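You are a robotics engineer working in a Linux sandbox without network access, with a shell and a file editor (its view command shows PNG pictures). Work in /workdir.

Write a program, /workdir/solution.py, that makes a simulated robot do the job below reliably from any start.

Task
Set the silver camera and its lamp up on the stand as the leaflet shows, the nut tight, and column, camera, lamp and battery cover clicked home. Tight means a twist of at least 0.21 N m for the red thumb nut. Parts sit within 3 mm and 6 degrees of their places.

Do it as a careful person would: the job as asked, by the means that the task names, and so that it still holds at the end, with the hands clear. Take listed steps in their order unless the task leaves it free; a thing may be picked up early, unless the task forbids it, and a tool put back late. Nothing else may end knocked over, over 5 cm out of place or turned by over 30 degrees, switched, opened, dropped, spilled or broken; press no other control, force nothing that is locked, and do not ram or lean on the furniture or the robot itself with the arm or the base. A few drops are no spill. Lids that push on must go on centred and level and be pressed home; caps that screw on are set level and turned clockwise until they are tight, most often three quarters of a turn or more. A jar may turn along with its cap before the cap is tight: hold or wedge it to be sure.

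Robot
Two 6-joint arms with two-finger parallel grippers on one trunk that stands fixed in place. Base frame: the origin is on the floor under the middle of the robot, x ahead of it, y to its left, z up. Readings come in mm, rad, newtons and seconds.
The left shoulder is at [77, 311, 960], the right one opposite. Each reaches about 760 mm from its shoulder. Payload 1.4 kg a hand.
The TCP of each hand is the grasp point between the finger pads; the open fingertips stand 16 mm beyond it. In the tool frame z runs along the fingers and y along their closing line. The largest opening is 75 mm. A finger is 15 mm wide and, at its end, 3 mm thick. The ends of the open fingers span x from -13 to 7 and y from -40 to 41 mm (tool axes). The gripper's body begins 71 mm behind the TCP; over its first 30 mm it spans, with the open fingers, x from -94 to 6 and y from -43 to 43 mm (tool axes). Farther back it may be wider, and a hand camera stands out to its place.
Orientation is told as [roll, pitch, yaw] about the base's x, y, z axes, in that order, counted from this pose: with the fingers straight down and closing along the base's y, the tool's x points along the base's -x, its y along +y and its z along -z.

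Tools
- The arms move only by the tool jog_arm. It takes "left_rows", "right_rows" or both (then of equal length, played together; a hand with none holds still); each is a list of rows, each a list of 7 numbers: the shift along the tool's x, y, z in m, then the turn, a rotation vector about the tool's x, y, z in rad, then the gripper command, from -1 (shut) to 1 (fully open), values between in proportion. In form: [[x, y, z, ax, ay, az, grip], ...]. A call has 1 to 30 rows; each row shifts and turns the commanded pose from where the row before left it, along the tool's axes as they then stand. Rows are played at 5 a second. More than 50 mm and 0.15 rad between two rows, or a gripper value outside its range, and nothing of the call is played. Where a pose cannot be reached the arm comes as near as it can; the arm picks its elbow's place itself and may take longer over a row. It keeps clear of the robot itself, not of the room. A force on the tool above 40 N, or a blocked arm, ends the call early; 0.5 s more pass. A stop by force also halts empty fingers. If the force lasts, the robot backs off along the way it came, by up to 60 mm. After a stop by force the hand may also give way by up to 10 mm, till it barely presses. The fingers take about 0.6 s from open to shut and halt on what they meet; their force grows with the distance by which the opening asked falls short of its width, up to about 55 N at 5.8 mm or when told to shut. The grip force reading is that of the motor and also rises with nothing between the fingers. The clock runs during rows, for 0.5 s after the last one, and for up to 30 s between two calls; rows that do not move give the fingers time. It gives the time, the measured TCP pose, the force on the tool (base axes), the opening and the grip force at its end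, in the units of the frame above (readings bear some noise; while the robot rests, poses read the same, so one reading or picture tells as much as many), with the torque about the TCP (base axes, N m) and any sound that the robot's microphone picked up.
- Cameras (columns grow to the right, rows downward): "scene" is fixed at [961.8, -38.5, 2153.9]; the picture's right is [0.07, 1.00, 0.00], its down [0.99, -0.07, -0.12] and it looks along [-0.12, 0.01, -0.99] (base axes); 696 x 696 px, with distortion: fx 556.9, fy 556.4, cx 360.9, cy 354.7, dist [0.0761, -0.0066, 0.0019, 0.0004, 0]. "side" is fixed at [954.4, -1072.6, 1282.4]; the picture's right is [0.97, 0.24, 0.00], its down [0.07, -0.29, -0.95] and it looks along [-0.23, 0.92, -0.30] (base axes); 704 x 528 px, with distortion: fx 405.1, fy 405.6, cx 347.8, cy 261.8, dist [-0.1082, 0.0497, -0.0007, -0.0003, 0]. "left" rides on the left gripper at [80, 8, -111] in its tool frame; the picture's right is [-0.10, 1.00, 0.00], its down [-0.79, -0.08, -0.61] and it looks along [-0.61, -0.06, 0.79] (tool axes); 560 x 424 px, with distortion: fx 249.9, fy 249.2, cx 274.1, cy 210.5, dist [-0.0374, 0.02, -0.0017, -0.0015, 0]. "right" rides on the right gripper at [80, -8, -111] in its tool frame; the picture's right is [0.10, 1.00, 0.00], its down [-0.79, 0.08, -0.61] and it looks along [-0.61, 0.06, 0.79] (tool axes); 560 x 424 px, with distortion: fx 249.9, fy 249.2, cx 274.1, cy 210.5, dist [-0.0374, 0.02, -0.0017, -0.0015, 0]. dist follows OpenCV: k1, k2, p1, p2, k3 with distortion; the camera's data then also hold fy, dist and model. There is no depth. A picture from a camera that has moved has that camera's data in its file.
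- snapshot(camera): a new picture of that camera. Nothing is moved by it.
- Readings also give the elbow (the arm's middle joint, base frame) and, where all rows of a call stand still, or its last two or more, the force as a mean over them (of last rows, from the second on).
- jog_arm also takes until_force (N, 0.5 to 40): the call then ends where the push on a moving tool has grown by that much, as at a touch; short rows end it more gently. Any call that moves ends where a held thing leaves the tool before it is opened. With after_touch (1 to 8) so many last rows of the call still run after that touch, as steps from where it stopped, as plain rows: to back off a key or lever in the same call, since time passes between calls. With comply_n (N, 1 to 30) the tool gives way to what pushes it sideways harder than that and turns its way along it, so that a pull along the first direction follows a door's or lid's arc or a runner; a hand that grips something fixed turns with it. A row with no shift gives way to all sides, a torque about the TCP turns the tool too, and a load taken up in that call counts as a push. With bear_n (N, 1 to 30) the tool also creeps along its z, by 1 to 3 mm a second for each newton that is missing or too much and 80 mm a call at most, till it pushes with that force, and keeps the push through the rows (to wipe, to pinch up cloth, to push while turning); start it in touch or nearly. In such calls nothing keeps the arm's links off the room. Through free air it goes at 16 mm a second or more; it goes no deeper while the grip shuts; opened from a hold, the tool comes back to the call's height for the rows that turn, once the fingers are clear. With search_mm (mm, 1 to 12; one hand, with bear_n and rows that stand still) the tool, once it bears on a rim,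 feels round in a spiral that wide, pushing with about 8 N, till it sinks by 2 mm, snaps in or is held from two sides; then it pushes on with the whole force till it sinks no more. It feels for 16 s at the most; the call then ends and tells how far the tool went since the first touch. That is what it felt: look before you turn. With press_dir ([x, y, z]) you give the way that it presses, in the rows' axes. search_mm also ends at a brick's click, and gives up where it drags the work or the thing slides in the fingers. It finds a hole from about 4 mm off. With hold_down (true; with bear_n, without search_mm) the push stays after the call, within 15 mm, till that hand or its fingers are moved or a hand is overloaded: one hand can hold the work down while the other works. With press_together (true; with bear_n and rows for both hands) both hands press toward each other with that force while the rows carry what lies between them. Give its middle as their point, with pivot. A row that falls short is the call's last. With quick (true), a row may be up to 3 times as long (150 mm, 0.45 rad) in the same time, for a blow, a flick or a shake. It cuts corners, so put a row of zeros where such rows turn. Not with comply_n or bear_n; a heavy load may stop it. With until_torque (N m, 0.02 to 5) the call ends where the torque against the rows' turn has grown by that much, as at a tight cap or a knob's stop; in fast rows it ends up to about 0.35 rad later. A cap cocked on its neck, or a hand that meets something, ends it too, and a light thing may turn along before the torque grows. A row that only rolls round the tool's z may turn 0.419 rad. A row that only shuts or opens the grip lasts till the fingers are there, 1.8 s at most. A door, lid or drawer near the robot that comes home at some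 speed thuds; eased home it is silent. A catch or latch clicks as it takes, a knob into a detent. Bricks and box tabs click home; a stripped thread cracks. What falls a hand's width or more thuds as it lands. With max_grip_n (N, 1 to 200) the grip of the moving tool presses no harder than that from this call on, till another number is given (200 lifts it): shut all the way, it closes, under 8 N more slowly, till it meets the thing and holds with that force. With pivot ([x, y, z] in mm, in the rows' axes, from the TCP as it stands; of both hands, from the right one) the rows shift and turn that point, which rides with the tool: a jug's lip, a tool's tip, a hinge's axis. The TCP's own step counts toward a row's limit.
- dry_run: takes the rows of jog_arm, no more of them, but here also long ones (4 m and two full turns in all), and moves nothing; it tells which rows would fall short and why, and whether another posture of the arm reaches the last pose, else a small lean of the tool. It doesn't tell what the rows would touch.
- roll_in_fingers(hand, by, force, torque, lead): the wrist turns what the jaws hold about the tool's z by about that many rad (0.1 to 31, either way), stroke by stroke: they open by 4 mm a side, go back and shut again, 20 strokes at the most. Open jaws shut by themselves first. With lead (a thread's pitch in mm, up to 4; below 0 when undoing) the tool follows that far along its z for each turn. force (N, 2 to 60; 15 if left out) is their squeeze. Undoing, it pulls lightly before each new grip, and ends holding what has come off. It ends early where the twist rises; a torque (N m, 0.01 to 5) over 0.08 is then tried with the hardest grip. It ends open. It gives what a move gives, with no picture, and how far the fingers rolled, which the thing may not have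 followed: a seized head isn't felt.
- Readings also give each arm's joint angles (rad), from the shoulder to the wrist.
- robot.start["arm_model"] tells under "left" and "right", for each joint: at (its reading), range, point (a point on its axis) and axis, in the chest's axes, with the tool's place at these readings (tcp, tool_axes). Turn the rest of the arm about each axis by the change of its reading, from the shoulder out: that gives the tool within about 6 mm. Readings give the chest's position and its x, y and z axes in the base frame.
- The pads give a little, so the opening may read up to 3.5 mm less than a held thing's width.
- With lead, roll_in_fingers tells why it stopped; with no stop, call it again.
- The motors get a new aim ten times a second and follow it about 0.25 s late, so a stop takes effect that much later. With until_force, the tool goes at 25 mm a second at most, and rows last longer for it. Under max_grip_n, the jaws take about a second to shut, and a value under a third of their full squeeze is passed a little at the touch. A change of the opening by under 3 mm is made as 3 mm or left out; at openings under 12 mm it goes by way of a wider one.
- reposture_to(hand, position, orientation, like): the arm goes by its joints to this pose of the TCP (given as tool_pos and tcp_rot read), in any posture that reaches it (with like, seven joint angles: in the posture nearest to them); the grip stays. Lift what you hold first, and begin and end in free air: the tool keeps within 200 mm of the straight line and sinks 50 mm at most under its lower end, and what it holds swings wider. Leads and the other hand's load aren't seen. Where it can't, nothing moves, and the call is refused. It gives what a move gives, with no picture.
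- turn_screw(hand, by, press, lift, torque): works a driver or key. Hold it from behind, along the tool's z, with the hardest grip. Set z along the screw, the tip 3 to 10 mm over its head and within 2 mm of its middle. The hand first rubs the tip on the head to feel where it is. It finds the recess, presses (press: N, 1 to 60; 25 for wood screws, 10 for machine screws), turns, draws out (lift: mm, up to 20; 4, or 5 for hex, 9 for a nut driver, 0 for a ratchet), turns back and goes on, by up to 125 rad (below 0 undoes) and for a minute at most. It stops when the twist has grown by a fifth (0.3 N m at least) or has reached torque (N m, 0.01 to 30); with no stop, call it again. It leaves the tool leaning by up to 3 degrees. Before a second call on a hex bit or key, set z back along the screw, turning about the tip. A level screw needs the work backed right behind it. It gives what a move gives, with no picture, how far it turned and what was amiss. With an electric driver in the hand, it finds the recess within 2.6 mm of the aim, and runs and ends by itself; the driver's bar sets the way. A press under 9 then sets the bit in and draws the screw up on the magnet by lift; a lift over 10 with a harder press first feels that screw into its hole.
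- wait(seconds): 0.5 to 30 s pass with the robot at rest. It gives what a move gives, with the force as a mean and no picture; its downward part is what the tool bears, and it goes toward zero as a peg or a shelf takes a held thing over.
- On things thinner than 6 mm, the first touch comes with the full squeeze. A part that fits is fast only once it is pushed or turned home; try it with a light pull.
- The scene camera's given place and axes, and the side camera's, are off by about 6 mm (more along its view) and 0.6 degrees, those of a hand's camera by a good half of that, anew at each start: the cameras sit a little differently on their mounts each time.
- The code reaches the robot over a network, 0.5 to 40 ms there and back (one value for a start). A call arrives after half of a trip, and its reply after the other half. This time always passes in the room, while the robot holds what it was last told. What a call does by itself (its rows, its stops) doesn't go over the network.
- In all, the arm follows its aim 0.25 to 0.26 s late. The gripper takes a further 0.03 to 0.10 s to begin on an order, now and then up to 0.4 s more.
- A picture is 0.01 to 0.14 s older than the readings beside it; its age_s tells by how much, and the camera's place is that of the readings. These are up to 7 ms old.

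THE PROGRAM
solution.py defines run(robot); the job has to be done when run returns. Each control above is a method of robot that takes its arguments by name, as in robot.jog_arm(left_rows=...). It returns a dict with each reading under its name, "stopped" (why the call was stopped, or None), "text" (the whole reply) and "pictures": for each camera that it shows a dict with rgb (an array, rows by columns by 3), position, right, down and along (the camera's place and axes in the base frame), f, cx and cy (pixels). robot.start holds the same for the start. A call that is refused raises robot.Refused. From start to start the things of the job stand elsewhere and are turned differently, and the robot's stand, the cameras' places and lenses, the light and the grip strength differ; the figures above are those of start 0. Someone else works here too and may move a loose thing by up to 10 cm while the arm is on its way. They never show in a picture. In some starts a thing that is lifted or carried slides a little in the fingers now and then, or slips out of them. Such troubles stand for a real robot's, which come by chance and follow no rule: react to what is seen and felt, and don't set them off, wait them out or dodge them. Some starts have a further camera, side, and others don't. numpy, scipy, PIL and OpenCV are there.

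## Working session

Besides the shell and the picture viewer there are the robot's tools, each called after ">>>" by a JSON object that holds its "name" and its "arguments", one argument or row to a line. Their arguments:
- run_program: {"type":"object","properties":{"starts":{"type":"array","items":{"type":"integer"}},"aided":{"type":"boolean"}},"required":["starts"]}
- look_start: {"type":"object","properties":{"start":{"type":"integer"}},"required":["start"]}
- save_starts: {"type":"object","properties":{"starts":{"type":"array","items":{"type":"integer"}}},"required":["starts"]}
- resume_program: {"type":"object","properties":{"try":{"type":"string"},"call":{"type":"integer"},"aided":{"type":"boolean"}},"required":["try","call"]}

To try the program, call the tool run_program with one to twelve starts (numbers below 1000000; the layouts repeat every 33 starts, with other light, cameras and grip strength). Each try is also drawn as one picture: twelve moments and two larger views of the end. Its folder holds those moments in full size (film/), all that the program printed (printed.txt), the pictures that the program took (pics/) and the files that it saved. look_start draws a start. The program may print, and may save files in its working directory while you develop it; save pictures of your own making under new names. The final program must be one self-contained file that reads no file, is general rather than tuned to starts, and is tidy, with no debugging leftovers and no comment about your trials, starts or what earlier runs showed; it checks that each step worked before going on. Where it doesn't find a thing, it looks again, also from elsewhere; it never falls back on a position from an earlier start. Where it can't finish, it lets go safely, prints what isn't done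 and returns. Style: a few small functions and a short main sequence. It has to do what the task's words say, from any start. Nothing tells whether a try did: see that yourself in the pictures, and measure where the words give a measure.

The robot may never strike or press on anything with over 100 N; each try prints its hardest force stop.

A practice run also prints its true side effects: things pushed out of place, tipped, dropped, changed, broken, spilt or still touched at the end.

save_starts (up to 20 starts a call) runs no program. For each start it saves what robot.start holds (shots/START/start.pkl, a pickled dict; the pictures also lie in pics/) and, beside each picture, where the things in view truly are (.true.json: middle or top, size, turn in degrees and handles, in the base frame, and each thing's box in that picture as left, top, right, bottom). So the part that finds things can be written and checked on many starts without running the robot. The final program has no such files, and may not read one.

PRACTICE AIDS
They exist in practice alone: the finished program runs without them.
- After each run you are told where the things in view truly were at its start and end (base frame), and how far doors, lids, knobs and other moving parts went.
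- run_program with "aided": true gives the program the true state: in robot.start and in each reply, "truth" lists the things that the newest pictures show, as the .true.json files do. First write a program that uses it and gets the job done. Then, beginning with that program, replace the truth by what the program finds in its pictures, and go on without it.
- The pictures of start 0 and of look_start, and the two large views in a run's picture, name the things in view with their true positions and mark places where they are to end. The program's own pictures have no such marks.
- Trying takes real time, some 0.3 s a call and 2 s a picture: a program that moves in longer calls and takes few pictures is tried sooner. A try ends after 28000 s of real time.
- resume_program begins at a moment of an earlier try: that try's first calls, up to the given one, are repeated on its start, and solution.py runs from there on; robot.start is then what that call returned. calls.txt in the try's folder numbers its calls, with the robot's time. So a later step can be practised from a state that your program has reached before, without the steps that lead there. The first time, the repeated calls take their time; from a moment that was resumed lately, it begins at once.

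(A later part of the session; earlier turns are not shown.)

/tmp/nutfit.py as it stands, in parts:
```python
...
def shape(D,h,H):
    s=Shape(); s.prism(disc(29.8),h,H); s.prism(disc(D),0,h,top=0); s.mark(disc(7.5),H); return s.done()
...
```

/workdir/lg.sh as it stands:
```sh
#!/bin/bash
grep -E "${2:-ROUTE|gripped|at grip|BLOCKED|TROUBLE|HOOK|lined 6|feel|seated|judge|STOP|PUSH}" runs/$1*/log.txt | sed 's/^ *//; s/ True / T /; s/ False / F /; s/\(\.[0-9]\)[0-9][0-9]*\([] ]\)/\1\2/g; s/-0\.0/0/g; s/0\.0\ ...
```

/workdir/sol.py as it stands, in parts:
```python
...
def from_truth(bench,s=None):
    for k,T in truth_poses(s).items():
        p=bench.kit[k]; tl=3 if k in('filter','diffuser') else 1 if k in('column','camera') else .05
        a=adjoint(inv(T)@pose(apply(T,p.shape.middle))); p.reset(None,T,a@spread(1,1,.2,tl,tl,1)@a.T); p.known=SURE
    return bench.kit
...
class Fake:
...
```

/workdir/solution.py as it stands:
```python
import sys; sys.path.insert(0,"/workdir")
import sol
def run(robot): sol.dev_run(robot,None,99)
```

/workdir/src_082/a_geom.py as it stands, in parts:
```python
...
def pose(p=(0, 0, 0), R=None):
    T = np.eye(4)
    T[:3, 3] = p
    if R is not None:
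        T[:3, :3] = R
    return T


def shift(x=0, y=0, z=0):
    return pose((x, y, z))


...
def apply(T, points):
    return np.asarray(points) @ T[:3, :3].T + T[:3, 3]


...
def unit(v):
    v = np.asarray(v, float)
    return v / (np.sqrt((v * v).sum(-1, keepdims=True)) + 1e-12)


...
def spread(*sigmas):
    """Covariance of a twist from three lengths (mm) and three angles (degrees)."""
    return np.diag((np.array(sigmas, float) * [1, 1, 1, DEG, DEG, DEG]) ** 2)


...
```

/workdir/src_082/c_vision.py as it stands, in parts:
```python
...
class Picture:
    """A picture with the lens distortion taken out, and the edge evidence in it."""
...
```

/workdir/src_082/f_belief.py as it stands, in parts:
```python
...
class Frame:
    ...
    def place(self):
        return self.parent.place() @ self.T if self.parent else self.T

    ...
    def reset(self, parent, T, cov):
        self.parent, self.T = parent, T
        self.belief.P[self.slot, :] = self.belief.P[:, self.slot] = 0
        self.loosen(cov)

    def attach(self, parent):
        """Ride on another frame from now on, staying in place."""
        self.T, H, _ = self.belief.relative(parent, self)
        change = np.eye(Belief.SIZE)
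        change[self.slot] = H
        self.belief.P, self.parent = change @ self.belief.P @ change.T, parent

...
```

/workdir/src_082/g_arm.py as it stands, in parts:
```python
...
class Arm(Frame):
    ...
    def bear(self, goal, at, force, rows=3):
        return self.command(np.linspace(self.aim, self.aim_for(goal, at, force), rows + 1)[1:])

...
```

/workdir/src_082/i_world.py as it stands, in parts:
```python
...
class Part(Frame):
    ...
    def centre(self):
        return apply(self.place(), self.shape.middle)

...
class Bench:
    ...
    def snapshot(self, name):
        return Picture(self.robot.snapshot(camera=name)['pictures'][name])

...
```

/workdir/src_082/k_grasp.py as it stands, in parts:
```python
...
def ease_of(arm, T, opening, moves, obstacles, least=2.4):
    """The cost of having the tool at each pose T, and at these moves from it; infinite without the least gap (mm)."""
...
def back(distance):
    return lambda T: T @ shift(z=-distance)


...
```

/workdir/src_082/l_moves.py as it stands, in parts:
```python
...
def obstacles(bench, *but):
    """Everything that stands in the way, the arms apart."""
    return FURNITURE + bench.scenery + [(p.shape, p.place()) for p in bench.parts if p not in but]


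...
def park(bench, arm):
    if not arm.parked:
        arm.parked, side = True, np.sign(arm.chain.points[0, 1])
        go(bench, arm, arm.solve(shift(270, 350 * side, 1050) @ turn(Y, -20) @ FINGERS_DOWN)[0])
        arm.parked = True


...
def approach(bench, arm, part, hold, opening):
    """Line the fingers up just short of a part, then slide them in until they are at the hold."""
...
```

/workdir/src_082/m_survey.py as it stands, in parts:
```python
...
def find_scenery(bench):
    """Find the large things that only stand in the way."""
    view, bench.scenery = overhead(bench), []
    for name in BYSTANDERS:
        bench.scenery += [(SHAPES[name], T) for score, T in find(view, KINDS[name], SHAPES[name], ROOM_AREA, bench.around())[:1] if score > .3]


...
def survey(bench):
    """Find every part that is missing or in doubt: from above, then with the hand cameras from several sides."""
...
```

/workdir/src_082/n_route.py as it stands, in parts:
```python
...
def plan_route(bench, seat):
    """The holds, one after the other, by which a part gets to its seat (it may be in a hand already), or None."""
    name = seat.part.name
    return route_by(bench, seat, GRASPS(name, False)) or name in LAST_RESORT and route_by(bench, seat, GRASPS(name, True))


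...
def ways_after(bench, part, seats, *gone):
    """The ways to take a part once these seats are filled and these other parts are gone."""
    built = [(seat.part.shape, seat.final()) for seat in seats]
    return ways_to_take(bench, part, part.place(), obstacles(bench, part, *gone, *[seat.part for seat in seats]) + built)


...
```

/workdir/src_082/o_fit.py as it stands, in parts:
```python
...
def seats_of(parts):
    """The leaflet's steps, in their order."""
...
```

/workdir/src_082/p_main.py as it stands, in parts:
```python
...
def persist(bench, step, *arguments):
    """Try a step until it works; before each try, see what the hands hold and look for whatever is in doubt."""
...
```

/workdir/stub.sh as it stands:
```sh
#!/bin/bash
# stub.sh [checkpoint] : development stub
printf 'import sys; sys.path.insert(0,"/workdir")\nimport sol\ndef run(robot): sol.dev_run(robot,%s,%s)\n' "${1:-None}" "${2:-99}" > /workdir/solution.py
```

```bash
cd /workdir && cat src/o_fit.py; cat src/j_space.py
```

```text
# ---------------------------------------------------------------- putting parts in their places

WATCHES = np.array([turn(Z, azimuth) @ turn(Y, -tilt) @ FINGERS_DOWN @ turn(Z, roll) @ pose([-80, 0, 111] - away * unit([-low, aside, 1]))
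                    for azimuth, tilt, roll, low, aside, away in RANDOM.uniform([-150, 15, -70, .2, -.6, 150], [150, 90, 70, .45, .6, 330], (6000, 6))])


class Seat:
    """Where a part belongs on its base, and three heights over it: clear of everything, first touch, and for letting go."""

    def __init__(self, part, base, place, clear, depth, drops=(0,), snaps=False, guided=True):
        self.part, self.base, self.T, self.snaps, self.guided = part, base, pose(place), snaps, guided
        self.clear, self.depth, self.drops = clear, depth, drops
        self.entered = self.clicked = False
        self.tries, part.seat = 0, self

    def final(self):
        """Where the part will be once its base is in place too."""
        return (self.base.seat.final() if self.base.seat else self.base.place()) @ self.T

    def place(self, height=0):
        return self.base.place() @ self.T @ shift(z=height)

    def error(self):
        """The part's offset from home (mm and rad), in the seat's axes."""
        return twist_of(inv(self.place()) @ self.part.place())

    def height(self):
        return self.error()[2]

    def astray(self):
        return np.hypot(*self.error()[:2])

    def home(self):
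        return self.clicked if self.snaps else self.astray() < 3.5 and self.height() < 3 and abs(self.error()[3:5]).max() < 5 * DEG


def watch(bench, arm, seat, drop=0):
    """Bring a free hand to where its camera sees the seat from another side, clear of all that the other hand will do there."""
    worker, hover = arm.other, seat.place(seat.depth + 3)
    tools = [worker.place()]
    if worker.held is seat.part:
        tools = [T @ inv(seat.part.T) for T in (hover, seat.place(seat.clear))] + [back(45)(seat.place(drop) @ inv(seat.part.T))]
    target, busy = hover[:3, 3], [arm_obstacles(worker, worker.solve(T)[0], eased(worker.width)) for T in tools]
    q, slack = arm.solve(pose(target) @ WATCHES)
    ok = slack > .12
    ok[ok] = clearance(arm_clouds(arm, q[ok], arm.opening), obstacles(bench) + sum(busy, []), 39, 38) > 38
    if ok.any():
        eyes = (pose(target) @ WATCHES[ok] @ arm.camera.T)[:, :3, 3]
        stand = [p for p in bench.parts if p.root() is bench.foot and p is not seat.part]
        near = np.concatenate([apply(p.place(), PART_CLOUDS[p.name].points) for p in stand])
        near = near[np.argsort(np.linalg.norm(near - target, axis=1))[:180:12]]
        seen = (share_seen(apply(hover, core(seat.part.shape)), eyes, busy[0] + [(p.shape, p.place()) for p in stand])
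                * share_seen(near, eyes, busy[0] + [(seat.part.shape, hover)]))
        rays, own_ray = unit(eyes - target), unit(apply(tools[0], worker.camera.T[:3, 3]) - target)
        across = np.linalg.norm(np.cross(rays, own_ray), axis=1)
        gain = (seen + .05) * (across + .3) / np.linalg.norm(eyes - target, axis=1) * RANDOM.uniform(.8, 1, len(eyes))
        if seat.part.name == 'bracket':
            gain *= rays[:, 2].clip(.1, .4)
        if seat.part.name in SHEETS:
            gain *= np.maximum(abs(rays @ hover[:3, 1]), abs(own_ray @ hover[:3, 1])).clip(.1, .5)
        log('  watch', ok.sum(), 'seen %.2f across %.2f' % (seen[gain.argmax()], across[gain.argmax()]), eyes[gain.argmax()] - target)
        with contextlib.suppress(Trouble):
            go(bench, arm, q[ok][gain.argmax()], sum(busy, []), alone=True)


def eyes_on(arm):
    """The working hand and, if it is watching, the other."""
    return [eye for eye in (arm.other, arm) if not eye.parked]


def line_up(bench, arm, seat, height, look):
    """Bring the held part to a height over its seat, and tell whether it got there."""
    part = seat.part
    arm.line(seat.place(height) @ inv(part.T), step=6)
    arm.settle(seat.place(height), part.T, tries=4)
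    if look:
        part.loosen(part.sliding(.5))
        must_see(bench, seat.base, *eyes_on(arm))
        require(seat.astray() < 8 and abs(seat.error()[3:]).max() < 10 * DEG, 'the %s has slid in the fingers' % part.name)
        arm.settle(seat.place(height), part.T)
    log('  lined', height, sc(inv(seat.place()) @ part.place()), np.sqrt(bench.belief.relative(seat.base, part)[2].diagonal()[:3]))
    return seat.astray() < 3 and abs(seat.height() - height) < 4


def guide_in(bench, arm, seat, doubt):
    """Lower the held part onto its seat, at first without pushing, then nudge it toward the middle; tell whether it sank in."""
    part, mouth, aside = seat.part, seat.depth, np.r_[RANDOM.uniform(-doubt, doubt, 2), 0]
    for height in np.linspace(seat.height(), mouth + 3, int(abs(seat.height() - mouth - 3) / 15) + 2)[1:]:
        if not any(line_up(bench, arm, seat, height, height < mouth + 4) for _ in range(2)):
            return False
    arm.settle(seat.place(mouth + 2) @ pose(aside), part.T, tolerance=(.5, .5, 1.2, 1.2, 1.2, 1))
    for height in np.arange(mouth - 1, max(mouth - 12, -2), -2.5):
        arm.bear(seat.place(height) @ pose(aside), part.T, 0 * Z)
        log('  lower', sc(inv(seat.place()) @ part.place()), arm.wrench[:3])
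        if seat.height() > height + 3:
            break
    for k, side_force in enumerate((0, 1.5, 2, 0, 2, 2.5)):
        if seat.height() < mouth - 3 or seat.astray() > 4:
            break
        if k == 3:
            bench.touched()
            must_see(bench, seat.base, *eyes_on(arm))
        error = seat.error()
        push = unit(aside - error[:3] * [1, 1, 0]) * side_force - 4 * Z
        arm.bear(seat.place(error[2] - 2) @ shift(*error[:2] * (k == 0)), part.T, seat.place()[:3, :3] @ push, rows=2)
        log('  feel', k, sc(inv(seat.place()) @ part.place()), arm.wrench[:3])
    return seat.height() < mouth - 3 and seat.astray() < 4


def slide_down(arm, seat, height):
    """Let the part run down its guide under a light push, as far as it will; tell whether it kept to the guide."""
    for force in (3, 3, 3, 3, 3, 4, 5, 6, 7):
        left = seat.height() - height
        log('  slide', sc(inv(seat.place()) @ seat.part.place()), arm.wrench[:3])
        if left < 1.5 or seat.astray() > 7:
            break
        arm.bear(seat.place(height + max(left - 10, 0)), seat.part.T, -Z * force * (left < 30 or force > 3), rows=3)
    return seat.astray() < (7 if seat.guided else 2.2)


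def press(arm, at, forces):
    """Push down with each force in turn, easing off in between, until something clicks."""
    for force in forces:
        rest, effort = arm.q + arm.neutral(), arm.effort(-Z * force, at)
        effort += np.clip(effort, -arm.lag, arm.lag)
        if arm.clicked or arm.command(rest + np.outer([.2, .4, .6, .8, 1, 1, .8, .6, .4, .2, .05], effort))['stopped']:
            break
        log('  press', force, arm.wrench[:3], sc(inv(arm.held.seat.place()) @ arm.held.place()) if arm.held else '')
    return arm.clicked


def check_seated(bench, arm, seat):
    """See how the part sits on its base. Unless it has clicked or is all but hidden in its bore, it has to show."""
    part, left = seat.part, max(seat.height(), 6)
    bench.touched()
    for height, doubt in ((0, 2), (left, left / 2))[:2 - seat.clicked]:
        part.reset(seat.base, seat.T @ shift(z=height), spread(.8, .8, doubt, 1, 1, 2) * (1 if seat.guided else 3))
        part.known = SURE
        seen = [part in bench.look(eye).seen for eye in eyes_on(arm)]
        log('  seated', part.name, seen, sc(inv(seat.place()) @ part.place()))
        if any(seen):
            return
    part.reset(seat.base, seat.T, spread(.4, .4, 2, 1, 1, 1))
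    if not seat.clicked and part.name != 'battery':
        part.lay(part.place(), MISSING)
        raise Trouble('the %s is not seen in its place' % part.name)


def look_at_seat(bench, seat):
    """Check once more, from a new side, that a part is in its seat."""
    arm = bench.arms[RANDOM.integers(2)]
    park(bench, arm.other)
    watch(bench, arm, seat)
    check_seated(bench, arm, seat)


def insert(bench, arm, seat, drop):
    """Try a few times to get the held part all the way in; tell whether it is in its guide at least."""
    forces = (18, 23, 27, 31) if seat.snaps and arm.width != LENS else ()
    inside = arm.clicked = False
    for attempt in range(4):
        inside = guide_in(bench, arm, seat, .55 * attempt) and slide_down(arm, seat, drop + 3 * seat.snaps)
        if arm.clicked or inside and (not forces or press(arm, seat.part.T, forces[:2 + attempt])):
            return True
        bench.touched()
        stalled = seat.height() > seat.depth + 5
        if attempt < 3 and stalled or attempt == 1 and not inside:
            arm.line(seat.place(seat.clear) @ inv(seat.part.T), step=6)
            watch(bench, arm.other, seat, drop)
            seat.part.jostle(9 if stalled else 2)
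            must_see(bench, seat.base, *eyes_on(arm))
    return inside


def put_in(bench, arm, seat):
    """Carry the held part to its seat, guide it in and let go."""
    part = seat.part
    cost, which, drop = (a[0] for a in placing(bench, arm, seat, inv(part.T)[None], np.array([arm.width]), True))
    require(np.isfinite(cost), 'the %s is held awkwardly' % part.name)
    seat.T, seat.entered = seat.T @ which, False
    park(bench, arm.other)
    go(bench, arm, arm.solve(seat.place(seat.clear) @ inv(part.T))[0])
    check_held(bench, arm)
    watch(bench, arm.other, seat, drop)
    try:
        must_see(bench, seat.base, *eyes_on(arm))
        line_up(bench, arm, seat, seat.clear, False)
        require(seat.astray() < 8 and insert(bench, arm, seat, drop) and filled(arm), 'the %s does not go in' % part.name)
    except Trouble:
        arm.failures += 1
        if arm.held:
            arm.line(up(max(seat.clear - seat.height(), 0))(arm.place()), step=6)
        raise
    seat.entered, seat.clicked = True, seat.snaps and arm.clicked
    let_go(arm, seat.base)
    check_seated(bench, arm, seat)


def tamp(bench, seat):
    """Press on top of a part that sits in its seat but is not home, with the tips of the shut fingers."""
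    part, tip = seat.part, shift(z=16)
    top = part.shape.corners[abs(part.shape.corners[:, 0]) < 30, 2].max(initial=part.shape.solids[0][1][:, 2].max())
    tools = pose(apply(part.place(), Z * (top + 7))) @ POKES
    costs = [ease_of(arm, tools, np.zeros(len(tools)), [back(0), back(45)], obstacles(bench)) + tools[:, 2, 2] for arm in bench.arms]
    require(np.isfinite(costs).any(), 'no way to press on the %s' % part.name)
    side, best = np.unravel_index(np.argmin(costs), np.shape(costs))
    arm, hold = bench.arms[side], inv(part.place()) @ tools[best]
    park(bench, arm.other)
    approach(bench, arm, part, hold, 0)
    spot = arm.place() @ tip
    for depth in np.arange(4, 11 + seat.height(), 4):
        arm.bear(shift(z=-depth) @ spot, tip, 0 * Z)
    arm.clicked = False
    seat.clicked = press(arm, tip, (18, 23, 27, 31, 34) if seat.snaps else (6,)) and seat.snaps
    arm.line(shift(z=8) @ arm.place() @ shift(z=-40), step=8, hold=2)
    check_seated(bench, arm, seat)


def install(bench, seat):
    """Do one step of the leaflet, or what is left of it. A part that will not go home is pressed on and set in afresh by turns.

    For a new hold it is laid down, but a sheet changes hands instead.
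    """
    part, seat.tries = seat.part, seat.tries + 1
    require(bench.foot.known == SURE, 'the foot is not found')
    if seat.entered and part.known == MISSING:
        look_at_seat(bench, seat)
    require(part.known == SURE, 'the %s is not found' % part.name)
    may_poke = seat.guided or seat.tries > 4
    if part.parent is not seat.base or not seat.home() and (seat.tries % 2 == 0 or not may_poke):
        try:
            put_in(bench, fetch(bench, seat), seat)
        except Trouble:
            if seat.tries % 2 == 0 and part.name not in SHEETS and isinstance(part.parent, Arm) and filled(part.parent):
                put_down(bench, part.parent)
            raise
    if not seat.home() and may_poke:
        tamp(bench, seat)
    require(seat.home(), 'the %s is not home' % part.name)
    part.reset(seat.base, seat.T @ shift(z=np.clip(seat.height(), -5, 0) if part.name == 'nut' else 0), spread(.2, .2, .2, .2, .2, .5))


# ---------------------------------------------------------------- the thumb nut

def nut_hold(azimuth, tilt):
    return shift(z=13) @ turn(Z, azimuth) @ turn(Y, -tilt) @ FINGERS_DOWN @ FINGERTIP


def plan_strokes(bench, nut):
    """The arm and the holds, 20 degrees apart and clockwise, that give the longest free stroke."""
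    options = []
    for arm, tilt in itertools.product(bench.arms, (30, 38, 45, 52, 60)):
        holds = np.array([inv(pose(R=nut.place()[:3, :3])) @ nut_hold(a, tilt) for a in range(180, -180, -5)])
        costs = ease_of(arm, nut.place() @ holds, np.full(len(holds), 46), [back(0), back(45), up(9.1 - nut.T[2, 3])], obstacles(bench, nut))
        for free, run in itertools.groupby(range(len(holds)), lambda i: costs[i] < np.inf):
            run = list(run)
            margin = max(len(run) - 25, 4) // 2
            options.append((free * min(len(run), 29) - abs(tilt - 42) / 10, arm, holds[run[margin:-margin][:25:4]]))
    _, arm, holds = max(options, key=lambda option: option[0])
    require(len(holds) > 1, 'no room to turn the nut')
    return arm, holds


def twist_by(arm, nut, hold, degrees, push=0):
    """Turn the hand about the nut's axis, from the hold on; return the torque that is then felt."""
    steps = np.linspace(0, degrees, int(abs(degrees) / 7) + 2)[1:]
    arm.follow(arm.solve(np.array([nut.place() @ turn(Z, a) @ hold for a in steps]))[0], push=-Z * push)
    return arm.wrench[5]


def tight(felt):
    return np.mean(felt[-2:]) > .33 or np.mean(felt[-5:]) > .28


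def fasten(bench, seat):
    """Put the nut on, unless it is seen to be on already, and tighten it."""
    if not (seat.entered and seat.part.parent is seat.base and seat.home()):
        install(bench, seat)
    try:
        screw_tight(bench, seat.part)
    except Trouble:
        look_at_seat(bench, seat)
        raise


def screw_tight(bench, nut):
    """Run the nut down stroke by stroke, and in small steps once the twist grows, until it is tight."""
    arm, holds = plan_strokes(bench, nut)
    park(bench, arm.other)
    approach(bench, arm, nut, holds[0], wide(30))
    idle = [[twist_by(arm, nut, hold, -20)] for hold in holds[:-1]]
    log('  air', np.ravel(idle) / 10)
    turned, felt = 20 * len(idle), [0] * 5
    for stroke in range(240 // len(holds)):
        twist_by(arm, nut, turn(Z, -turned) @ holds[0], turned)
        arm.resync()
        bench.touched()
        must_see(bench, nut, arm)
        arm.settle(nut.place() @ holds[0], tolerance=(1.5, 1, 1.5, 2.5, 2.5, 2.5), tries=5)
        require(abs(inv(nut.place() @ holds[0]) @ arm.place())[:3, 3].max() < 6, 'the fingers do not get round the nut')
        close_on(arm, nut, 30, 30)
        turned = 0; first = len(felt)
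        while turned < 20 * len(idle) and not tight(felt):
            readings, fine = idle[turned // 20], max(felt[-3:]) > .11
            step = 5 if fine else 20 - turned % 20
            torque = twist_by(arm, nut, turn(Z, -turned) @ holds[0], -step, 4 if fine else 1)
            turned += step
            felt.append(torque - np.median(readings))
            if felt[-1] < .11 and not fine:
                readings.append(torque)
        log('  stroke', stroke, np.array(felt[first:]) / 10, arm.squeeze, sc(inv(nut.place() @ turn(Z, -turned) @ holds[0]) @ arm.place())[:3])
        arm.command([arm.q + arm.neutral()])
        nut.T = nut.T @ shift(z=-min(turned / 360, nut.T[2, 3] - 9.1))
        if tight(felt):
            break
        arm.set_grip(42)
    withdraw(arm)
    require(tight(felt), 'the nut does not get tight')


def seats_of(parts):
    """The leaflet's steps, in their order."""
    foot, bracket, lamp = parts['foot'], parts['bracket'], parts['lamp']
    return [Seat(parts['column'], foot, (0, 0, 12.3), 54, 32.7, snaps=True),
            Seat(bracket, foot, (0, 0, 122.5), 39, 7),
            Seat(parts['nut'], bracket, (0, 0, 14.5), 27, 5.3),
            Seat(lamp, bracket, (60, 0, 9.1), 32, 7.9, snaps=True),
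            Seat(parts['battery'], lamp, (15, 0, 27.5), 64, 42.5, (3, 8, 14)),
            Seat(parts['battery2'], lamp, (-15, 0, 27.5), 64, 42.5, (3, 8, 14)),
            Seat(parts['cover'], lamp, (0, 0, 70), 28, 8, snaps=True, guided=False),
            Seat(parts['filter'], lamp, (0, -20, 4.3), 95, 57.7, (0, 6, 14)),
            Seat(parts['diffuser'], lamp, (0, -28, 4.3), 99, 57.7, (0, 6, 14)),
            Seat(parts['camera'], bracket, (-68, 0, 9.1), 33, 7.9, snaps=True)]
# ---------------------------------------------------------------- clearances and free paths

def surface(solids, spacing):
    """Points spread over the faces of convex solids."""
    points = []
    for _, corners in solids:
        for triangle in corners[ConvexHull(corners).simplices]:
            n = int(np.linalg.norm(triangle - np.roll(triangle, 1, 0), axis=1).max() / spacing * 1.5) + 1
            points.append(np.array([(i, j, n - i - j) for i in range(n + 1) for j in range(n + 1 - i)]) / n @ triangle)
    points = np.concatenate([corners for _, corners in solids] + points)
    return points[np.unique((points / spacing).round(), axis=0, return_index=True)[1]]


class Cloud:
    """Balls that move together."""

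    def __init__(self, points, sizes):
        self.points = np.array(points, float)
        self.sizes = sizes + np.zeros(len(self.points))
        self.middle = (self.points.min(0) + self.points.max(0)) / 2
        self.radius = (np.linalg.norm(self.points - self.middle, axis=1) + self.sizes).max()

    def gap(self, points):
        return (cdist(points, self.points) - self.sizes).min(1)

    def hides(self, eye, points, grow):
        rays = points - eye
        along = np.clip(rays @ (self.points - eye).T / (rays * rays).sum(1)[:, None], 0, 1)
        return (((eye + along[..., None] * rays[:, None] - self.points) ** 2).sum(2) < (self.sizes + grow) ** 2).any(1)


def finger_clouds(side):
    tip, root = surface(FINGERS[side].solids[:2], 3.5), surface(FINGERS[side].solids[2:5], 8)
    return [Cloud(tip, 0), Cloud(root, np.clip(-.1 * (root[:, 2] + 15), 0, 4))]


def camera_cloud(mount):
    box = apply(mount, [0, 0, -14])
    return Cloud(np.linspace(box, [-10, 0, -135], 7), [27] + [13] * 6)


def link_clouds(chain):
    p = chain.points
    return {1: Cloud(np.linspace(p[1], p[2], 8), 52), 2: Cloud(np.linspace(p[2], p[3], 8), np.linspace(66, 48, 8)),
            3: Cloud([p[3], chain.wrist, p[4], p[4] + 22 * unit(p[4] - chain.wrist)], [48, 42, 44, 40])}


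FINGER_CLOUDS = {side: finger_clouds(side) for side in FINGERS}
PALM_CLOUD = Cloud(surface(PALM.solids, 14), 5)
CAMERA_CLOUDS = {side: camera_cloud(mount) for side, mount in MOUNT.items()}
PART_CLOUDS = {name: Cloud(surface(shape.solids, 5), 0) for name, shape in SHAPES.items() if name not in BYSTANDERS}


def block(*limits):
    shape = Shape()
    shape.solid(box_corners(*limits))
    return shape.done(), np.eye(4)


FURNITURE = [block(100, 2000, -1500, 1500, 0, TABLE - 1.5), block(-200, 135, -400, 400, 850, 925), block(-200, 70, -70, 70, 0, 1600)]


def hand_clouds(side, T, opening):
    """The clouds of a hand at the tool poses T, each with its poses."""
    clouds = [(PALM_CLOUD, T), (CAMERA_CLOUDS[side], T)]
    for finger, pieces in FINGER_CLOUDS.items():
        moved = T.copy()
        moved[:, :3, 3] += T[:, :3, 1] * finger * np.reshape(opening, (-1, 1)) / 2
        clouds += [(cloud, moved) for cloud in pieces]
    return clouds


def hand_obstacles(side, T, opening):
    return gripper(T, opening) + [(CAMERA_CLOUDS[side], T)]


def arm_clouds(arm, q, opening):
    links = arm.parent.place() @ arm.chain.links(q + arm.angles - arm.q)
    return hand_clouds(arm.side, links[:, 5] @ arm.chain.tool, opening) + [(c, links[:, j]) for j, c in arm.links.items() if j > 1]


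def arm_obstacles(arm, q, opening):
    links = arm.parent.place() @ arm.chain.links(q + arm.angles - arm.q)
    return hand_obstacles(arm.side, links[5] @ arm.chain.tool, opening) + [(c, links[j]) for j, c in arm.links.items()]


def body(arm):
    return arm_obstacles(arm, arm.q, arm.opening)


def carrying(arm, q):
    """The clouds of an arm and of what it holds."""
    return arm_clouds(arm, q, arm.opening) + ([(PART_CLOUDS[arm.held.name], arm.pose_at(q) @ arm.held.T)] if arm.held else [])


def clearance(clouds, obstacles, most=30., least=-1.):
    """For each pose of the clouds, the gap to the nearest obstacle; it is exact only between least and most."""
    gaps = np.full(len(clouds[0][1]), float(most))
    middles = np.concatenate([T[:, :3, :3] @ cloud.middle + T[:, :3, 3] for cloud, T in clouds])
    for obstacle, place in obstacles if len(gaps) else ():
        back = inv(place)
        for (cloud, T), rough in zip(clouds, obstacle.gap(apply(back, middles)).reshape(len(clouds), -1)):
            near = np.flatnonzero((rough - cloud.radius < gaps) & (gaps > least))
            for some in np.split(near, range(200, len(near), 200)) if len(near) else ():
                M = back @ T[some]
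                points = cloud.points @ M[:, :3, :3].transpose(0, 2, 1) + M[:, None, :3, 3]
                gaps[some] = np.minimum(gaps[some], (obstacle.gap(points.reshape(-1, 3)).reshape(len(some), -1) - cloud.sizes).min(1))
    return gaps


JOINT_REACH = np.array([500, 500, 420, 250, 200, 110])
RANDOM = np.random.default_rng(0)


def travel(a, b):
    """About how far (mm) the hand goes between two postures."""
    return np.linalg.norm((a - b) * JOINT_REACH, axis=-1)


def plan_path(arm, goal, obstacles, margin):
    """Postures that lead to the goal with a margin to spare: straight if that is free, else by two random trees."""
    def room(q):
        return clearance(carrying(arm, q), obstacles, margin + 1)

    def advance(a, b):
        """How far the straight way from a to b is free, and whether that is all of it."""
        q = np.linspace(a, b, int(travel(a, b) / 12) + 2)
        needed = np.minimum(ends[0] + margin / 130 * travel(q, arm.q), ends[1] + margin / 130 * travel(q, goal)).clip(max=margin)
        for i in range(1, len(q), 12):
            blocked = room(q[i:i + 12]) < needed[i:i + 12]
            if blocked.any():
                return q[max(i + blocked.argmax() - 2, 0)], False
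        return b, True

    def grow(tree, target):
        branch = tree[travel(np.array([branch[-1] for branch in tree]), target).argmin()]
        end, arrived = advance(branch[-1], target)
        tree.append(branch + [end])
        return arrived

    ends = np.minimum(room(np.array([arm.q, goal])) - 3, margin / 2)
    trees = [[arm.q]], [[goal]]
    met = grow(trees[0], goal) and grow(trees[1], goal)
    for k in range(300):
        if met:
            break
        target = arm.q + np.clip(RANDOM.uniform(-.4, 1.4), 0, 1) * (goal - arm.q)
        target += (RANDOM.normal(size=6) * [.3, .3, .3, .5, .4, .5] + [0, -.3, 0, 0, 0, 0]) * RANDOM.uniform(.3, .8 + k / 150)
        if arm.solve(arm.pose_at(target))[1] > .08:
            grow(trees[k % 2], target)
            met = grow(trees[1 - k % 2], trees[k % 2][-1][-1])
    if not met:
        return None
    corners = trees[0][-1] + trees[1][-1][-2::-1]
    for _ in range(2 if len(corners) > 3 else 1):
        corners = [a + s * (b - a) for a, b in zip(corners, corners[1:]) for s in (0, .5)] + [goal]
        short = [0]
        while short[-1] < len(corners) - 1:
            short.append(next((j for j in range(len(corners) - 1, short[-1] + 1, -1) if advance(corners[short[-1]], corners[j])[1]), short[-1] + 1))
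        corners = [corners[j] for j in short]
    return [np.linspace(a, b, int(travel(a, b) / 12) + 2)[1:] for a, b in zip(corners, corners[1:])]
```

```bash
cd /workdir && nproc && ls shots | tr '\n' ' ' && cat > t33.py <<'E'
import sol,sys,multiprocessing as mp
from sol import *
sol.log=lambda *a:None
def setup(n):
    B=Bench(Fake(n)); seats=seats_of(B.kit); from_truth(B,n)
    for k in IN_HOLDER: B.kit[k].attach(B.kit['holder'])
    for p in B.kit.values():
        if p.known==SURE and not p.parent: p.lay(p.place(),SURE); B.spots.append(p.centre()[:2])
    B.snapshot=lambda name: Picture(B.robot.start['pictures'][name])
    find_scenery(B)
    return B,seats
def build(B,seats):
    for s in seats: s.part.reset(s.base,s.T,spread(.2,.2,.2,.2,.2,.5)); s.part.known=SURE
def one(n):
    B,seats=setup(n); out=[]
    now={s.part:len(ways_after(B,s.part,[])) for s in seats if not s.part.parent and s.part.known}
    for k,s in enumerate(seats):
        if s.part in now:
            after=len(ways_after(B,s.part,[])); r=plan_route(B,s)
            if after<8 or not r or s.part.centre()[0]>570: out.append('%s(%d,%d,z%d) now %d after %d route %s'%(s.part.name,*s.part.centre(),now[s.part],after,[(h.arm.side[0],int(h.width)) for h in r or []]))
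        build(B,[s])
    return n,out
if __name__=='__main__':
    with mp.Pool(4) as p:
        for n,o in p.imap(one,[int(a) for a in sys.argv[1:]] or range(33)): print(n,'; '.join(o),flush=True)
E
time OMP_NUM_THREADS=1 timeout 560 python t33.py
```

```text
2
0 1 10 11 12 13 14 15 16 17 18 19 2 20 21 22 23 24 25 26 27 28 29 3 30 31 32 33 34 35 36 37 38 39 4 5 6 7 8 9 0 camera(581,198,z782) now 22 after 2 route [('l', 57), ('r', 32)]
1 
2 battery(631,-340,z785) now 19 after 23 route [('r', 14)]; camera(579,78,z782) now 2 after 6 route [('l', 57), ('r', 32)]
3 
4 camera(612,229,z782) now 9 after 16 route [('l', 57), ('r', 32)]
5 camera(611,251,z782) now 19 after 21 route [('l', 57), ('r', 32)]
6 
7 
8 battery(582,-73,z785) now 252 after 111 route [('r', 14)]
9 nut(590,142,z768) now 12 after 6 route [('l', 30), ('r', 30), ('l', 30)]
10 camera(541,89,z782) now 17 after 3 route [('l', 57), ('r', 32)]
11 battery(580,-267,z785) now 313 after 179 route [('r', 14)]
12 camera(568,233,z782) now 55 after 2 route [('l', 57), ('r', 57), ('l', 31)]
13 
14 
15 
16 
17 battery(572,-132,z785) now 115 after 153 route [('r', 14)]; camera(545,278,z782) now 46 after 1 route [('l', 57), ('r', 32)]
18 
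19 
20 battery(584,-198,z785) now 289 after 6 route [('r', 14), ('l', 14), ('r', 14)]; cover(550,73,z766) now 26 after 0 route []; camera(624,85,z782) now 0 after 0 route []
21 camera(559,186,z782) now 28 after 0 route []
22 
23 camera(575,207,z790) now 1 after 1 route [('l', 31), ('r', 31), ('l', 31)]
24 nut(585,-161,z768) now 12 after 0 route []; battery(592,-212,z785) now 64 after 38 route [('r', 14)]
25 camera(575,233,z782) now 7 after 7 route [('l', 57), ('r', 57), ('l', 31)]
26 battery(584,-293,z785) now 330 after 377 route [('r', 14)]
27 battery(592,-289,z785) now 220 after 290 route [('r', 14)]
28 
29 battery(616,-226,z785) now 86 after 159 route [('r', 14)]; camera(634,150,z790) now 0 after 0 route [('l', 32)]
30 
31 camera(584,171,z790) now 4 after 4 route [('l', 31), ('r', 31)]
32 battery(590,-81,z785) now 246 after 0 route []; camera(559,119,z782) now 0 after 0 route []
real	4m17.651s
user	8m20.904s
sys	0m3.880s
```

```bash
cd /workdir && for s in 20 53 86 119 152 32 65 98 131 29 62 95 128; do for d in runs/*_start$s; do [ -d $d ] && echo "$d: $(grep -c Trouble $d/printed.txt) $(grep -E 'GAVE|Not done|set up' $d/printed.txt | tr '\n' ' ') $(grep -c 'camera cannot' $d/printed.txt) $(tail -1 $d/calls.txt)"; done; done; N=30 ./lg.sh $(basename $(ls -d runs/*_start119 | tail -1)) 'STEP|PUSH|ROUTE camera|TROUBLE|gripped camera'
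```

```text
runs/050_start20: 0  0 564 698.3 s dry_run
runs/051_start20: 4  0 1144 1968.5 s jog_arm
runs/051_start53: 3  0 1109 1924.0 s jog_arm
runs/066_start119: 12 GAVE UP at step 10  12 1700 4407.6 s jog_arm
runs/067_start119: 0  0 1082 1903.7 s jog_arm
runs/083_start152: 15 Not done: the camera.  10 1424 2920.1 s jog_arm
runs/061_start98: 0  0 86 270.0 s jog_arm
runs/062_start98: 2  2 1026 1804.9 s jog_arm
runs/068_start131: 3 The camera and its lamp are set up.  1 1289 2186.0 s jog_arm
runs/060_start95: 9 GAVE UP at step 1  0 125 424.2 s jog_arm
runs/061_start95: 0  0 115 353.4 s jog_arm
runs/062_start95: 4  0 1143 1911.7 s jog_arm
runs/068_start128: 0 The camera and its lamp are set up.  0 1018 1610.1 s jog_arm
==== STEP -1 call 43 05:22:31 MB 732
==== STEP 0 call 108 05:25:39 MB 1065
==== STEP 1 call 176 05:26:48 MB 1065
==== STEP 2 call 218 05:27:41 MB 1065
==== STEP 3 call 266 05:28:35 MB 1065
==== STEP 4 call 616 05:33:35 MB 1065
==== STEP 5 call 670 05:34:40 MB 1065
==== STEP 6 call 763 05:36:19 MB 1065
==== STEP 7 call 805 05:37:03 MB 1065
==== STEP 8 call 870 05:38:10 MB 1065
==== STEP 9 call 930 05:39:05 MB 1065
==== STEP 10 call 988 05:40:06 MB 1065
ROUTE camera 3.6 left 31.0 [40 0 11.0] [-0.8 0 0.6] right 57.7 [0 -4.0 28.8] [0.3 -1.0 0] left 31.0 [-30 0 30] [0.9 0 -0.5]
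gripped camera 29.6 56.6 [-0.9 0.6 0.6]
gripped camera 57.8 54.5 [-0.1 0.5 -0.5]
gripped camera 32.5 53.6 [0.1 1.2 0.7]
```

```bash
cd /workdir && cat src/g_arm.py; ls ck | grep -E '_(119|20|53)_(10|-1)'; grep CHECKPOINT runs/06[67]_start119/log.txt | grep -E '_(10|-1) '
```

```text
# ---------------------------------------------------------------- the arms

STIFFNESS = np.array([80, 80, 80, 10, 10, 10.])
LAG = np.array([.0075, .022, .018, .017, .013, .013])
JUMP = np.array([.0015, .004, .0015, .003, .003, .002])
POSE_WEIGHT = np.array([.0035, .0035, .0035, 1, 1, 1])
WOBBLE = np.array([.1, .08, .1, .15, .15, .2]) * DEG
WEIGHT = dict(column=1.5, bracket=1, nut=.1, lamp=1, camera=2, cover=.1, battery=.2, filter=.1, diffuser=.1)
FINGERS_DOWN = turn(Y, 180)


class Arm(Frame):
    """A hand's true tool frame. Its state holds, for each joint, the reading's offset, sag, play and wobble."""

    def __init__(self, robot, trunk, side):
        self.robot, self.side, self.chain, belief = robot, side, Chain(robot.start, side), trunk.belief
        base = adjoint(pose(-self.chain.points[0]))
        base = Frame(belief, trunk, np.eye(4), np.linalg.inv(base) @ spread(2, 2, 2, .4, .4, .4) @ np.linalg.inv(base).T)
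        sigma = np.array([[2] * 6, [.03, .04, .1, .2, .2, .2], [.06] * 6, WOBBLE / DEG]) * DEG
        super().__init__(belief, base, None, np.diag(sigma.ravel() ** 2))
        self.errors = np.array([[0] * 6, [.05, .05, .1, .35, .35, .35], [.16, .1, .1, .15, .07, .07], [0] * 6]) * DEG
        self.camera = Frame(belief, self, MOUNT[side], MOUNT_SPREAD)
        self.q = self.aim = self.chain.rest
        self.grip, self.held, self.width, self.failures, self.links = 1, None, 0, 0, link_clouds(self.chain)
        self.parked = self.clicked = False
        self.read(robot.start)

    def told(self, reply):
        return pose(reply[self.side + '_tool_pos'], Rotation.from_euler('xyz', reply[self.side + '_tcp_rot']).as_matrix()) @ FINGERS_DOWN

    def read(self, reply):
        self.opening, self.squeeze = reply[self.side + '_gripper_width'], reply[self.side + '_finger_force']
        self.wrench = np.r_[reply[self.side + '_wrist_force'], reply[self.side + '_wrist_torque']]
        self.clicked |= any(sound in str(reply.get('heard')) for sound in ('snap', 'click'))
        q = np.array(reply[self.side + '_joint angles'])[Chain.USED]
        J = self.chain.jacobian(q) * POSE_WEIGHT[:, None]
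        self.moved(q + np.linalg.solve(J.T @ J + np.eye(6), J.T @ (POSE_WEIGHT * twist_of(inv(self.chain.forward(q)) @ self.told(reply)))))

    def moved(self, q):
        """Take in a new posture; the wobble is forgotten as the joints turn."""
        fade = np.exp(-abs(q - self.q) / .1 - abs(q - self.q).max() / .4)
        wobble = np.arange(self.slot.stop - 6, self.slot.stop)
        self.belief.P[wobble] *= fade[:, None]
        self.belief.P[:, wobble] *= fade
        self.belief.P[wobble, wobble] += (1 - fade ** 2) * WOBBLE ** 2
        self.errors[3] *= fade
        self.q = q
        weight = self.chain.weight(q)
        load = weight - STIFFNESS * (self.aim - q)
        self.causes = np.array([np.ones(6), load, np.tanh(load / STIFFNESS / .007), np.ones(6)])
        self.lag = LAG + [0, .0021 * (weight[1] - 7), 0, .004 * (abs(weight[3]) - 1), 0, 0]
        self.correct(np.zeros(24))

    def correct(self, step):
        self.errors += step.reshape(4, 6)
        self.angles = self.q + (self.errors * self.causes).sum(0)
        self.T = self.chain.forward(self.angles)
        self.J = np.hstack(self.chain.jacobian(self.angles) * self.causes[:, None])

    def jacobian(self):
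        J = adjoint(inv(self.T)) @ self.parent.jacobian()
        J[:, self.slot] += self.J
        return J

    def solve(self, T):
        """The readings at which the tool would truly be at T, and their distance from the limits."""
        q, slack = self.chain.solve(inv(self.parent.place()) @ T)
        q = q - (self.angles - self.q)
        return q, np.minimum(slack, np.minimum(q - self.chain.range[:, 0], self.chain.range[:, 1] - q).min(-1))

    def pose_at(self, q):
        return self.parent.place() @ self.chain.forward(q + self.angles - self.q)

    def rows(self, aims):
        poses = self.chain.forward(np.vstack([self.aim, aims]))
        return [[*map(float, twist_of(inv(a) @ b) * [.001, .001, .001, 1, 1, 1]), float(self.grip)] for a, b in zip(poses, poses[1:])]

    def command(self, aims, hold=1, **options):
        """Play joint aims as rows, splitting those that are too long."""
        fine, last = [], self.aim
        for aim in np.clip(aims, *(self.chain.range + [.004, -.004]).T):
            step = twist_of(inv(self.chain.forward(last)) @ self.chain.forward(aim))
            count = int(max(np.linalg.norm(step[:3]) / 44, np.linalg.norm(step[3:]) / .13)) + 1
            fine += list(np.linspace(last, aim, count + 1)[1:])
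            last = aim
        fine += [last] * hold
        for i in range(0, len(fine), 30):
            reply = self.play(self.rows(fine[i:i + 30]), fine[i:i + 30][-1], **options)
            if reply['stopped'] or 'reach' in reply['text']:
                break
        return reply

    def play(self, rows, aim, **options):
        """Play rows that end at the aim. A stop sets the aims of both arms to where the arms are."""
        reply = self.robot.jog_arm(**{self.side + '_rows': rows}, **options)
        self.aim = aim
        for arm in (self, self.other):
            arm.read(reply)
            if reply['stopped'] or arm is self and 'reach' in reply['text']:
                if arm is self: log('STOP', reply['stopped'], [l for l in reply['text'].split('\n') if 'reach' in l])
                arm.aim = arm.q
                arm.read(reply)
        return reply

    def effort(self, force, at=np.eye(4)):
        """How far the aims must lead to push with this force (N, room axes) at the frame `at` of the tool."""
        J = adjoint(inv(at)) @ self.chain.jacobian(self.angles)
        return J[:3].T @ (self.place() @ at)[:3, :3].T @ force / 1000 / STIFFNESS

    def neutral(self):
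        """The lead that just carries the load."""
        lead = np.array([0, -.003, 0, 0, 0, 0])
        if self.held:
            lead += self.effort(Z * WEIGHT[self.held.name], inv(self.place()) @ self.held.place() @ pose(self.held.shape.middle))
        return lead

    def follow(self, postures, push=np.zeros(3), **options):
        """Go through postures, each aim leading by what the joint's friction will hold back."""
        aims, last, neutral = [], self.q, self.neutral() + self.effort(push)
        lead = np.clip(self.aim - self.q - neutral, -self.lag, self.lag)
        for q in postures:
            lead = np.clip(lead + 8 * (q - last), -self.lag, self.lag)
            aims.append(q + lead + neutral)
            last = q
        return self.command(aims, **options)

    def aim_for(self, goal, at, force):
        """The aim that leads the frame `at` toward a near goal, pushing with the force as well."""
        q = self.solve(goal @ inv(at))[0]
        return q + self.lag * np.tanh((q - self.q) / .002) + self.neutral() + self.effort(np.array(force, float), at)

    def bear(self, goal, at, force, rows=3):
        return self.command(np.linspace(self.aim, self.aim_for(goal, at, force), rows + 1)[1:])

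    def line(self, T, step=25, **options):
        start = self.place()
        way = twist_of(inv(start) @ T)
        count = int(max(np.linalg.norm(way[:3]), 220 * np.linalg.norm(way[3:])) / step) + 1
        return self.follow(self.solve(np.array([blend(start, T, s) for s in np.linspace(0, 1, count + 1)[1:]]))[0], **options)

    def set_grip(self, opening, **options):
        self.grip = np.clip(opening / 37.5 - 1, -1, 1)
        return self.command([self.aim], hold=3, **options)

    def close_gently(self, width):
        """Narrow the fingers, a few millimetres a row, until they just touch a thing of this width."""
        grips = np.arange(width - .5, self.opening - 2, 3.5)[::-1] / 37.5 - 1
        if len(grips) and width > 12:
            self.grip = grips[-1]
            self.play([[0] * 6 + [float(grip)] for grip in grips], self.aim)

    def doubt(self, degrees):
        """Allow that the joints stand so much farther from their readings than was believed."""
        self.loosen(np.diag([0] * 18 + [(degrees * DEG) ** 2] * 6))

    def settle(self, goal, at=np.eye(4), tolerance=(1, 1, 1.5, 1.5, 1.5, 1), tries=6):
        """Bring the frame `at` of the tool onto the goal, using the stickiest joints least."""
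        scale = 1 / (np.array(tolerance) * [1, 1, 1, DEG, DEG, DEG])
        leads = {way: self.neutral() + way * self.lag for way in (1, -1)}
        for k in range(tries + 1):
            error = twist_of(inv(self.place() @ at) @ goal) * scale
            if abs(error).max() < 1 or k == tries:
                log('     settled', k, error / scale / [1, 1, 1, DEG, DEG, DEG], *(['q', self.q * 100, 'lead', (self.aim - self.q - self.neutral()) * 1000, self.wrench] if abs(error).max() > 2.5 else []))
                return abs(error).max() < 1
            J = adjoint(inv(at)) @ self.chain.jacobian(self.angles) * scale[:, None]
            options = []
            for moving in list(itertools.product((0, 1), repeat=6))[1:]:
                used = J * moving
                step = np.linalg.solve(used.T @ used + np.eye(6) * 300, used.T @ error)
                options.append((((error - used @ step) ** 2).sum() + ((used * JUMP) ** 2).sum(), step))
            step, before = min(options, key=lambda option: option[0])[1], self.q
            lead = np.where(step > 0, leads[1], np.where(step < 0, leads[-1], (leads[1] + leads[-1]) / 2))
            self.command(np.linspace(self.q + lead, self.q + step + lead, 3)[1:], hold=0)
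            if VERBOSE: log('       dq', (self.q - before) * 1000, 'want', step * 1000, 'lead', (self.aim - self.q - self.neutral()) * 1000, self.wrench[:3])
            for way in (1, -1):
                stuck = abs(self.q - before) < .0015
                leads[way] += (way * step > 0) * np.where(stuck, step + way * .002, .8 * (before + step - self.q))

    def resync(self):
        """Rows are relative, so the robot's aim drifts from ours; set both to where the arm is."""
        told = self.chain.forward(self.q) @ FINGERS_DOWN
        with contextlib.suppress(self.robot.Refused):
            reply = self.robot.reposture_to(hand=self.side, position=told[:3, 3].tolist(), like=np.insert(self.q, 2, 0).tolist(),
                                            orientation=Rotation.from_matrix(told[:3, :3]).as_euler('xyz').tolist())
            self.aim = self.q
            self.read(reply)
041_53_-1.pkl
044_53_-1.pkl
047_20_-1.pkl
047_53_-1.pkl
051_20_-1.pkl
051_20_10.pkl
051_53_-1.pkl
051_53_10.pkl
066_119_-1.pkl
066_119_10.pkl
067_119_-1.pkl
067_119_10.pkl
runs/066_start119/log.txt:CHECKPOINT 066_119_-1 call 45
runs/066_start119/log.txt:CHECKPOINT 066_119_10 call 1007
runs/067_start119/log.txt:CHECKPOINT 067_119_-1 call 43
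runs/067_start119/log.txt:CHECKPOINT 067_119_10 call 988
```

```bash
cd /workdir && cat > HOOK <<'E'
part=B.kit['camera']; T=part.place()
corners=apply(T,part.shape.corners); middle=corners[corners[:,2]<corners[:,2].min()+1].mean(0)
log('HOOK start',part.centre(),middle,T[:3,0],T[:3,1])
way=np.array([-60.,70,0])
line=middle-8*unit(way)+np.outer(np.arange(50,0,-1),Z)
point=line[(part.shape.gap(apply(inv(T),line))<0).argmax()]
tools=pose(point+7*Z)@POKES
arm=B.left
costs=ease_of(arm,tools,np.zeros(len(tools)),[back(0),back(45),up(-7),(lambda w:lambda P:pose(w-7*Z)@P)(way)],obstacles(B,part))
log('HOOK',point,np.isfinite(costs).sum(),tools[costs.argmin()][:3,2])
park(B,arm.other)
approach(B,arm,part,inv(part.place())@tools[costs.argmin()],0)
tip=shift(z=16); spot=arm.place()@tip
for depth in (4,8):
    arm.bear(up(-depth)(spot),tip,0*Z); log('HOOK',(arm.place()@tip)[:3,3],arm.wrench[:3])
arm.bear(up(-9)(spot),tip,-6*Z); log('HOOK',(arm.place()@tip)[:3,3],arm.wrench[:3])
for k in range(3):
    arm.line(pose(way/3)@arm.place(),step=4,push=-6*Z); log('HOOK',(arm.place()@tip)[:3,3],arm.wrench[:3]); B.snapshot('left')
part.lay(pose(way)@T,ROUGH)
arm.line(up(8)(arm.place())@shift(z=-40),step=8)
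survey(B); log('HOOK end',part.centre(),part.place()[:3,0],part.place()[:3,1],len(ways_after(B,part,seats[:-1])))
E
./stub.sh "'067_119_-1'" -2
```

```text
(no output)
```

>>> {"name": "resume_program", "arguments": {
  "try": "067_start119",
  "call": 43
}}

```text
start 119: the program crashed; ended at 231 s after 10 calls; force stops 0; side effects: none; picture: runs/084_start119/film.png
truly, at the start (base frame, mm): photo stand foot middle [541.0, -84.0, 782.0], turned -90.0 degrees; camera bracket middle [429.0, -98.0, 782.0], turned -85.0 degrees; green battery middle [504.0, -441.0, 785.0], turned 43.0 degrees; green battery middle [584.0, -198.0, 785.0], turned 98.0 degrees; amber filter middle [432.0, -274.0, 807.0], turned -86.0 degrees; white diffuser middle [441.0, -364.0, 816.0], turned -86.0 degrees; square column middle [512.0, -254.0, 831.0], turned -86.0 degrees; red thumb nut middle [405.0, 36.0, 768.0], turned 7.0 degrees; silver camera middle [624.0, 85.0, 782.0], turned 84.0 degrees; black photo lamp middle [451.0, 116.0, 795.0], turned -81.0 degrees; blue battery cover middle [550.0, 73.0, 766.0], turned -114.0 degrees; photo stand leaflet middle [655.0, 378.0, 893.0], turned -48.0 degrees; camera parts holder middle [471.0, -317.0, 771.0], turned -86.0 degrees; blue washing bowl middle [590.0, -580.0, 801.0], turned 0.0 degrees
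truly, at the end (base frame, mm): photo stand foot middle [541.0, -84.0, 782.0], turned -90.0 degrees; camera bracket middle [429.0, -98.0, 782.0], turned -85.0 degrees; green battery middle [504.0, -441.0, 785.0], turned 43.0 degrees; green battery middle [584.0, -198.0, 785.0], turned 98.0 degrees; amber filter middle [432.0, -274.0, 807.0], turned -86.0 degrees; white diffuser middle [441.0, -364.0, 816.0], turned -86.0 degrees; square column middle [512.0, -254.0, 831.0], turned -86.0 degrees; red thumb nut middle [405.0, 36.0, 768.0], turned 7.0 degrees; silver camera middle [658.0, 40.0, 782.0], turned 86.0 degrees; black photo lamp middle [451.0, 116.0, 795.0], turned -81.0 degrees; blue battery cover middle [550.0, 73.0, 766.0], turned -114.0 degrees; side plate middle [810.0, 90.0, 789.0], turned -25.0 degrees; side plate middle [810.0, 90.0, 782.0], turned 2.0 degrees; side plate middle [810.0, 90.0, 776.0], turned 21.0 degrees; side plate middle [810.0, 90.0, 770.0], turned -23.0 degrees; photo stand leaflet middle [655.0, 378.0, 893.0], turned -48.0 degrees
Traceback (most recent call last):
  File "solution.py", line 3, in run
    def run(robot): sol.dev_run(robot,'067_119_-1',-2)
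                    ~~~~~~~~~~~^^^^^^^^^^^^^^^^^^^^^^^
  File "/workdir/sol.py", line 97, in dev_run
    if os.path.exists('/workdir/HOOK'): exec(open('/workdir/HOOK').read(),dict(globals(),B=B,seats=seats))
                                        ~~~~^^^^^^^^^^^^^^^^^^^^^^^^^^^^^^^^^^^^^^^^^^^^^^^^^^^^^^^^^^^^^^
  File "<string>", line 12, in <module>
  File "/workdir/src/l_moves.py", line 94, in approach
    must_see(bench, part, arm)
    ~~~~~~~~^^^^^^^^^^^^^^^^^^
  File "/workdir/src/l_moves.py", line 72, in must_see
    raise Trouble('the %s is not seen where it was' % part.name)
sol.Trouble: the camera is not seen where it was
```

```bash
cd /workdir && cat > HOOK <<'E'
def drag(B,way):
    part=B.kit['camera']; T=part.place()
    corners=apply(T,part.shape.corners); middle=corners[corners[:,2]<corners[:,2].min()+1].mean(0)
    log('HOOK start',part.centre(),middle,T[:3,0],T[:3,1])
    line=middle-8*unit(way)+np.outer(np.arange(50,0,-1),Z)
    point=line[(part.shape.gap(apply(inv(T),line))<0).argmax()]
    tools=pose(point+7*Z)@POKES
    arm=B.left
    costs=ease_of(arm,tools,np.zeros(len(tools)),[back(0),back(45),up(-7),lambda P:pose(way-7*Z)@P],obstacles(B,part))
    log('HOOK',point,np.isfinite(costs).sum(),tools[costs.argmin()][:3,2])
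    assert np.isfinite(costs).any()
    park(B,arm.other)
    approach(B,arm,part,inv(part.place())@tools[costs.argmin()],0)
    tip=shift(z=16); spot=arm.place()@tip
    for depth in (4,8):
        arm.bear(up(-depth)(spot),tip,0*Z); log('HOOK',(arm.place()@tip)[:3,3],arm.wrench[:3])
    arm.bear(up(-9)(spot),tip,-6*Z); log('HOOK',(arm.place()@tip)[:3,3],arm.wrench[:3])
    for k in range(3):
        arm.line(pose(way/3)@arm.place(),step=4,push=-6*Z); log('HOOK',(arm.place()@tip)[:3,3],arm.wrench[:3]); B.snapshot('left')
    part.lay(pose(way)@T,ROUGH)
    arm.line(up(8)(arm.place())@shift(z=-40),step=8)
    survey(B); log('HOOK end',part.centre(),part.place()[:3,0],part.place()[:3,1],len(ways_after(B,part,seats[:-1])))
persist(B,drag,np.array([-30.,90,0]))
E
./stub.sh "'067_119_-1'" -2
```

```text
(no output)
```

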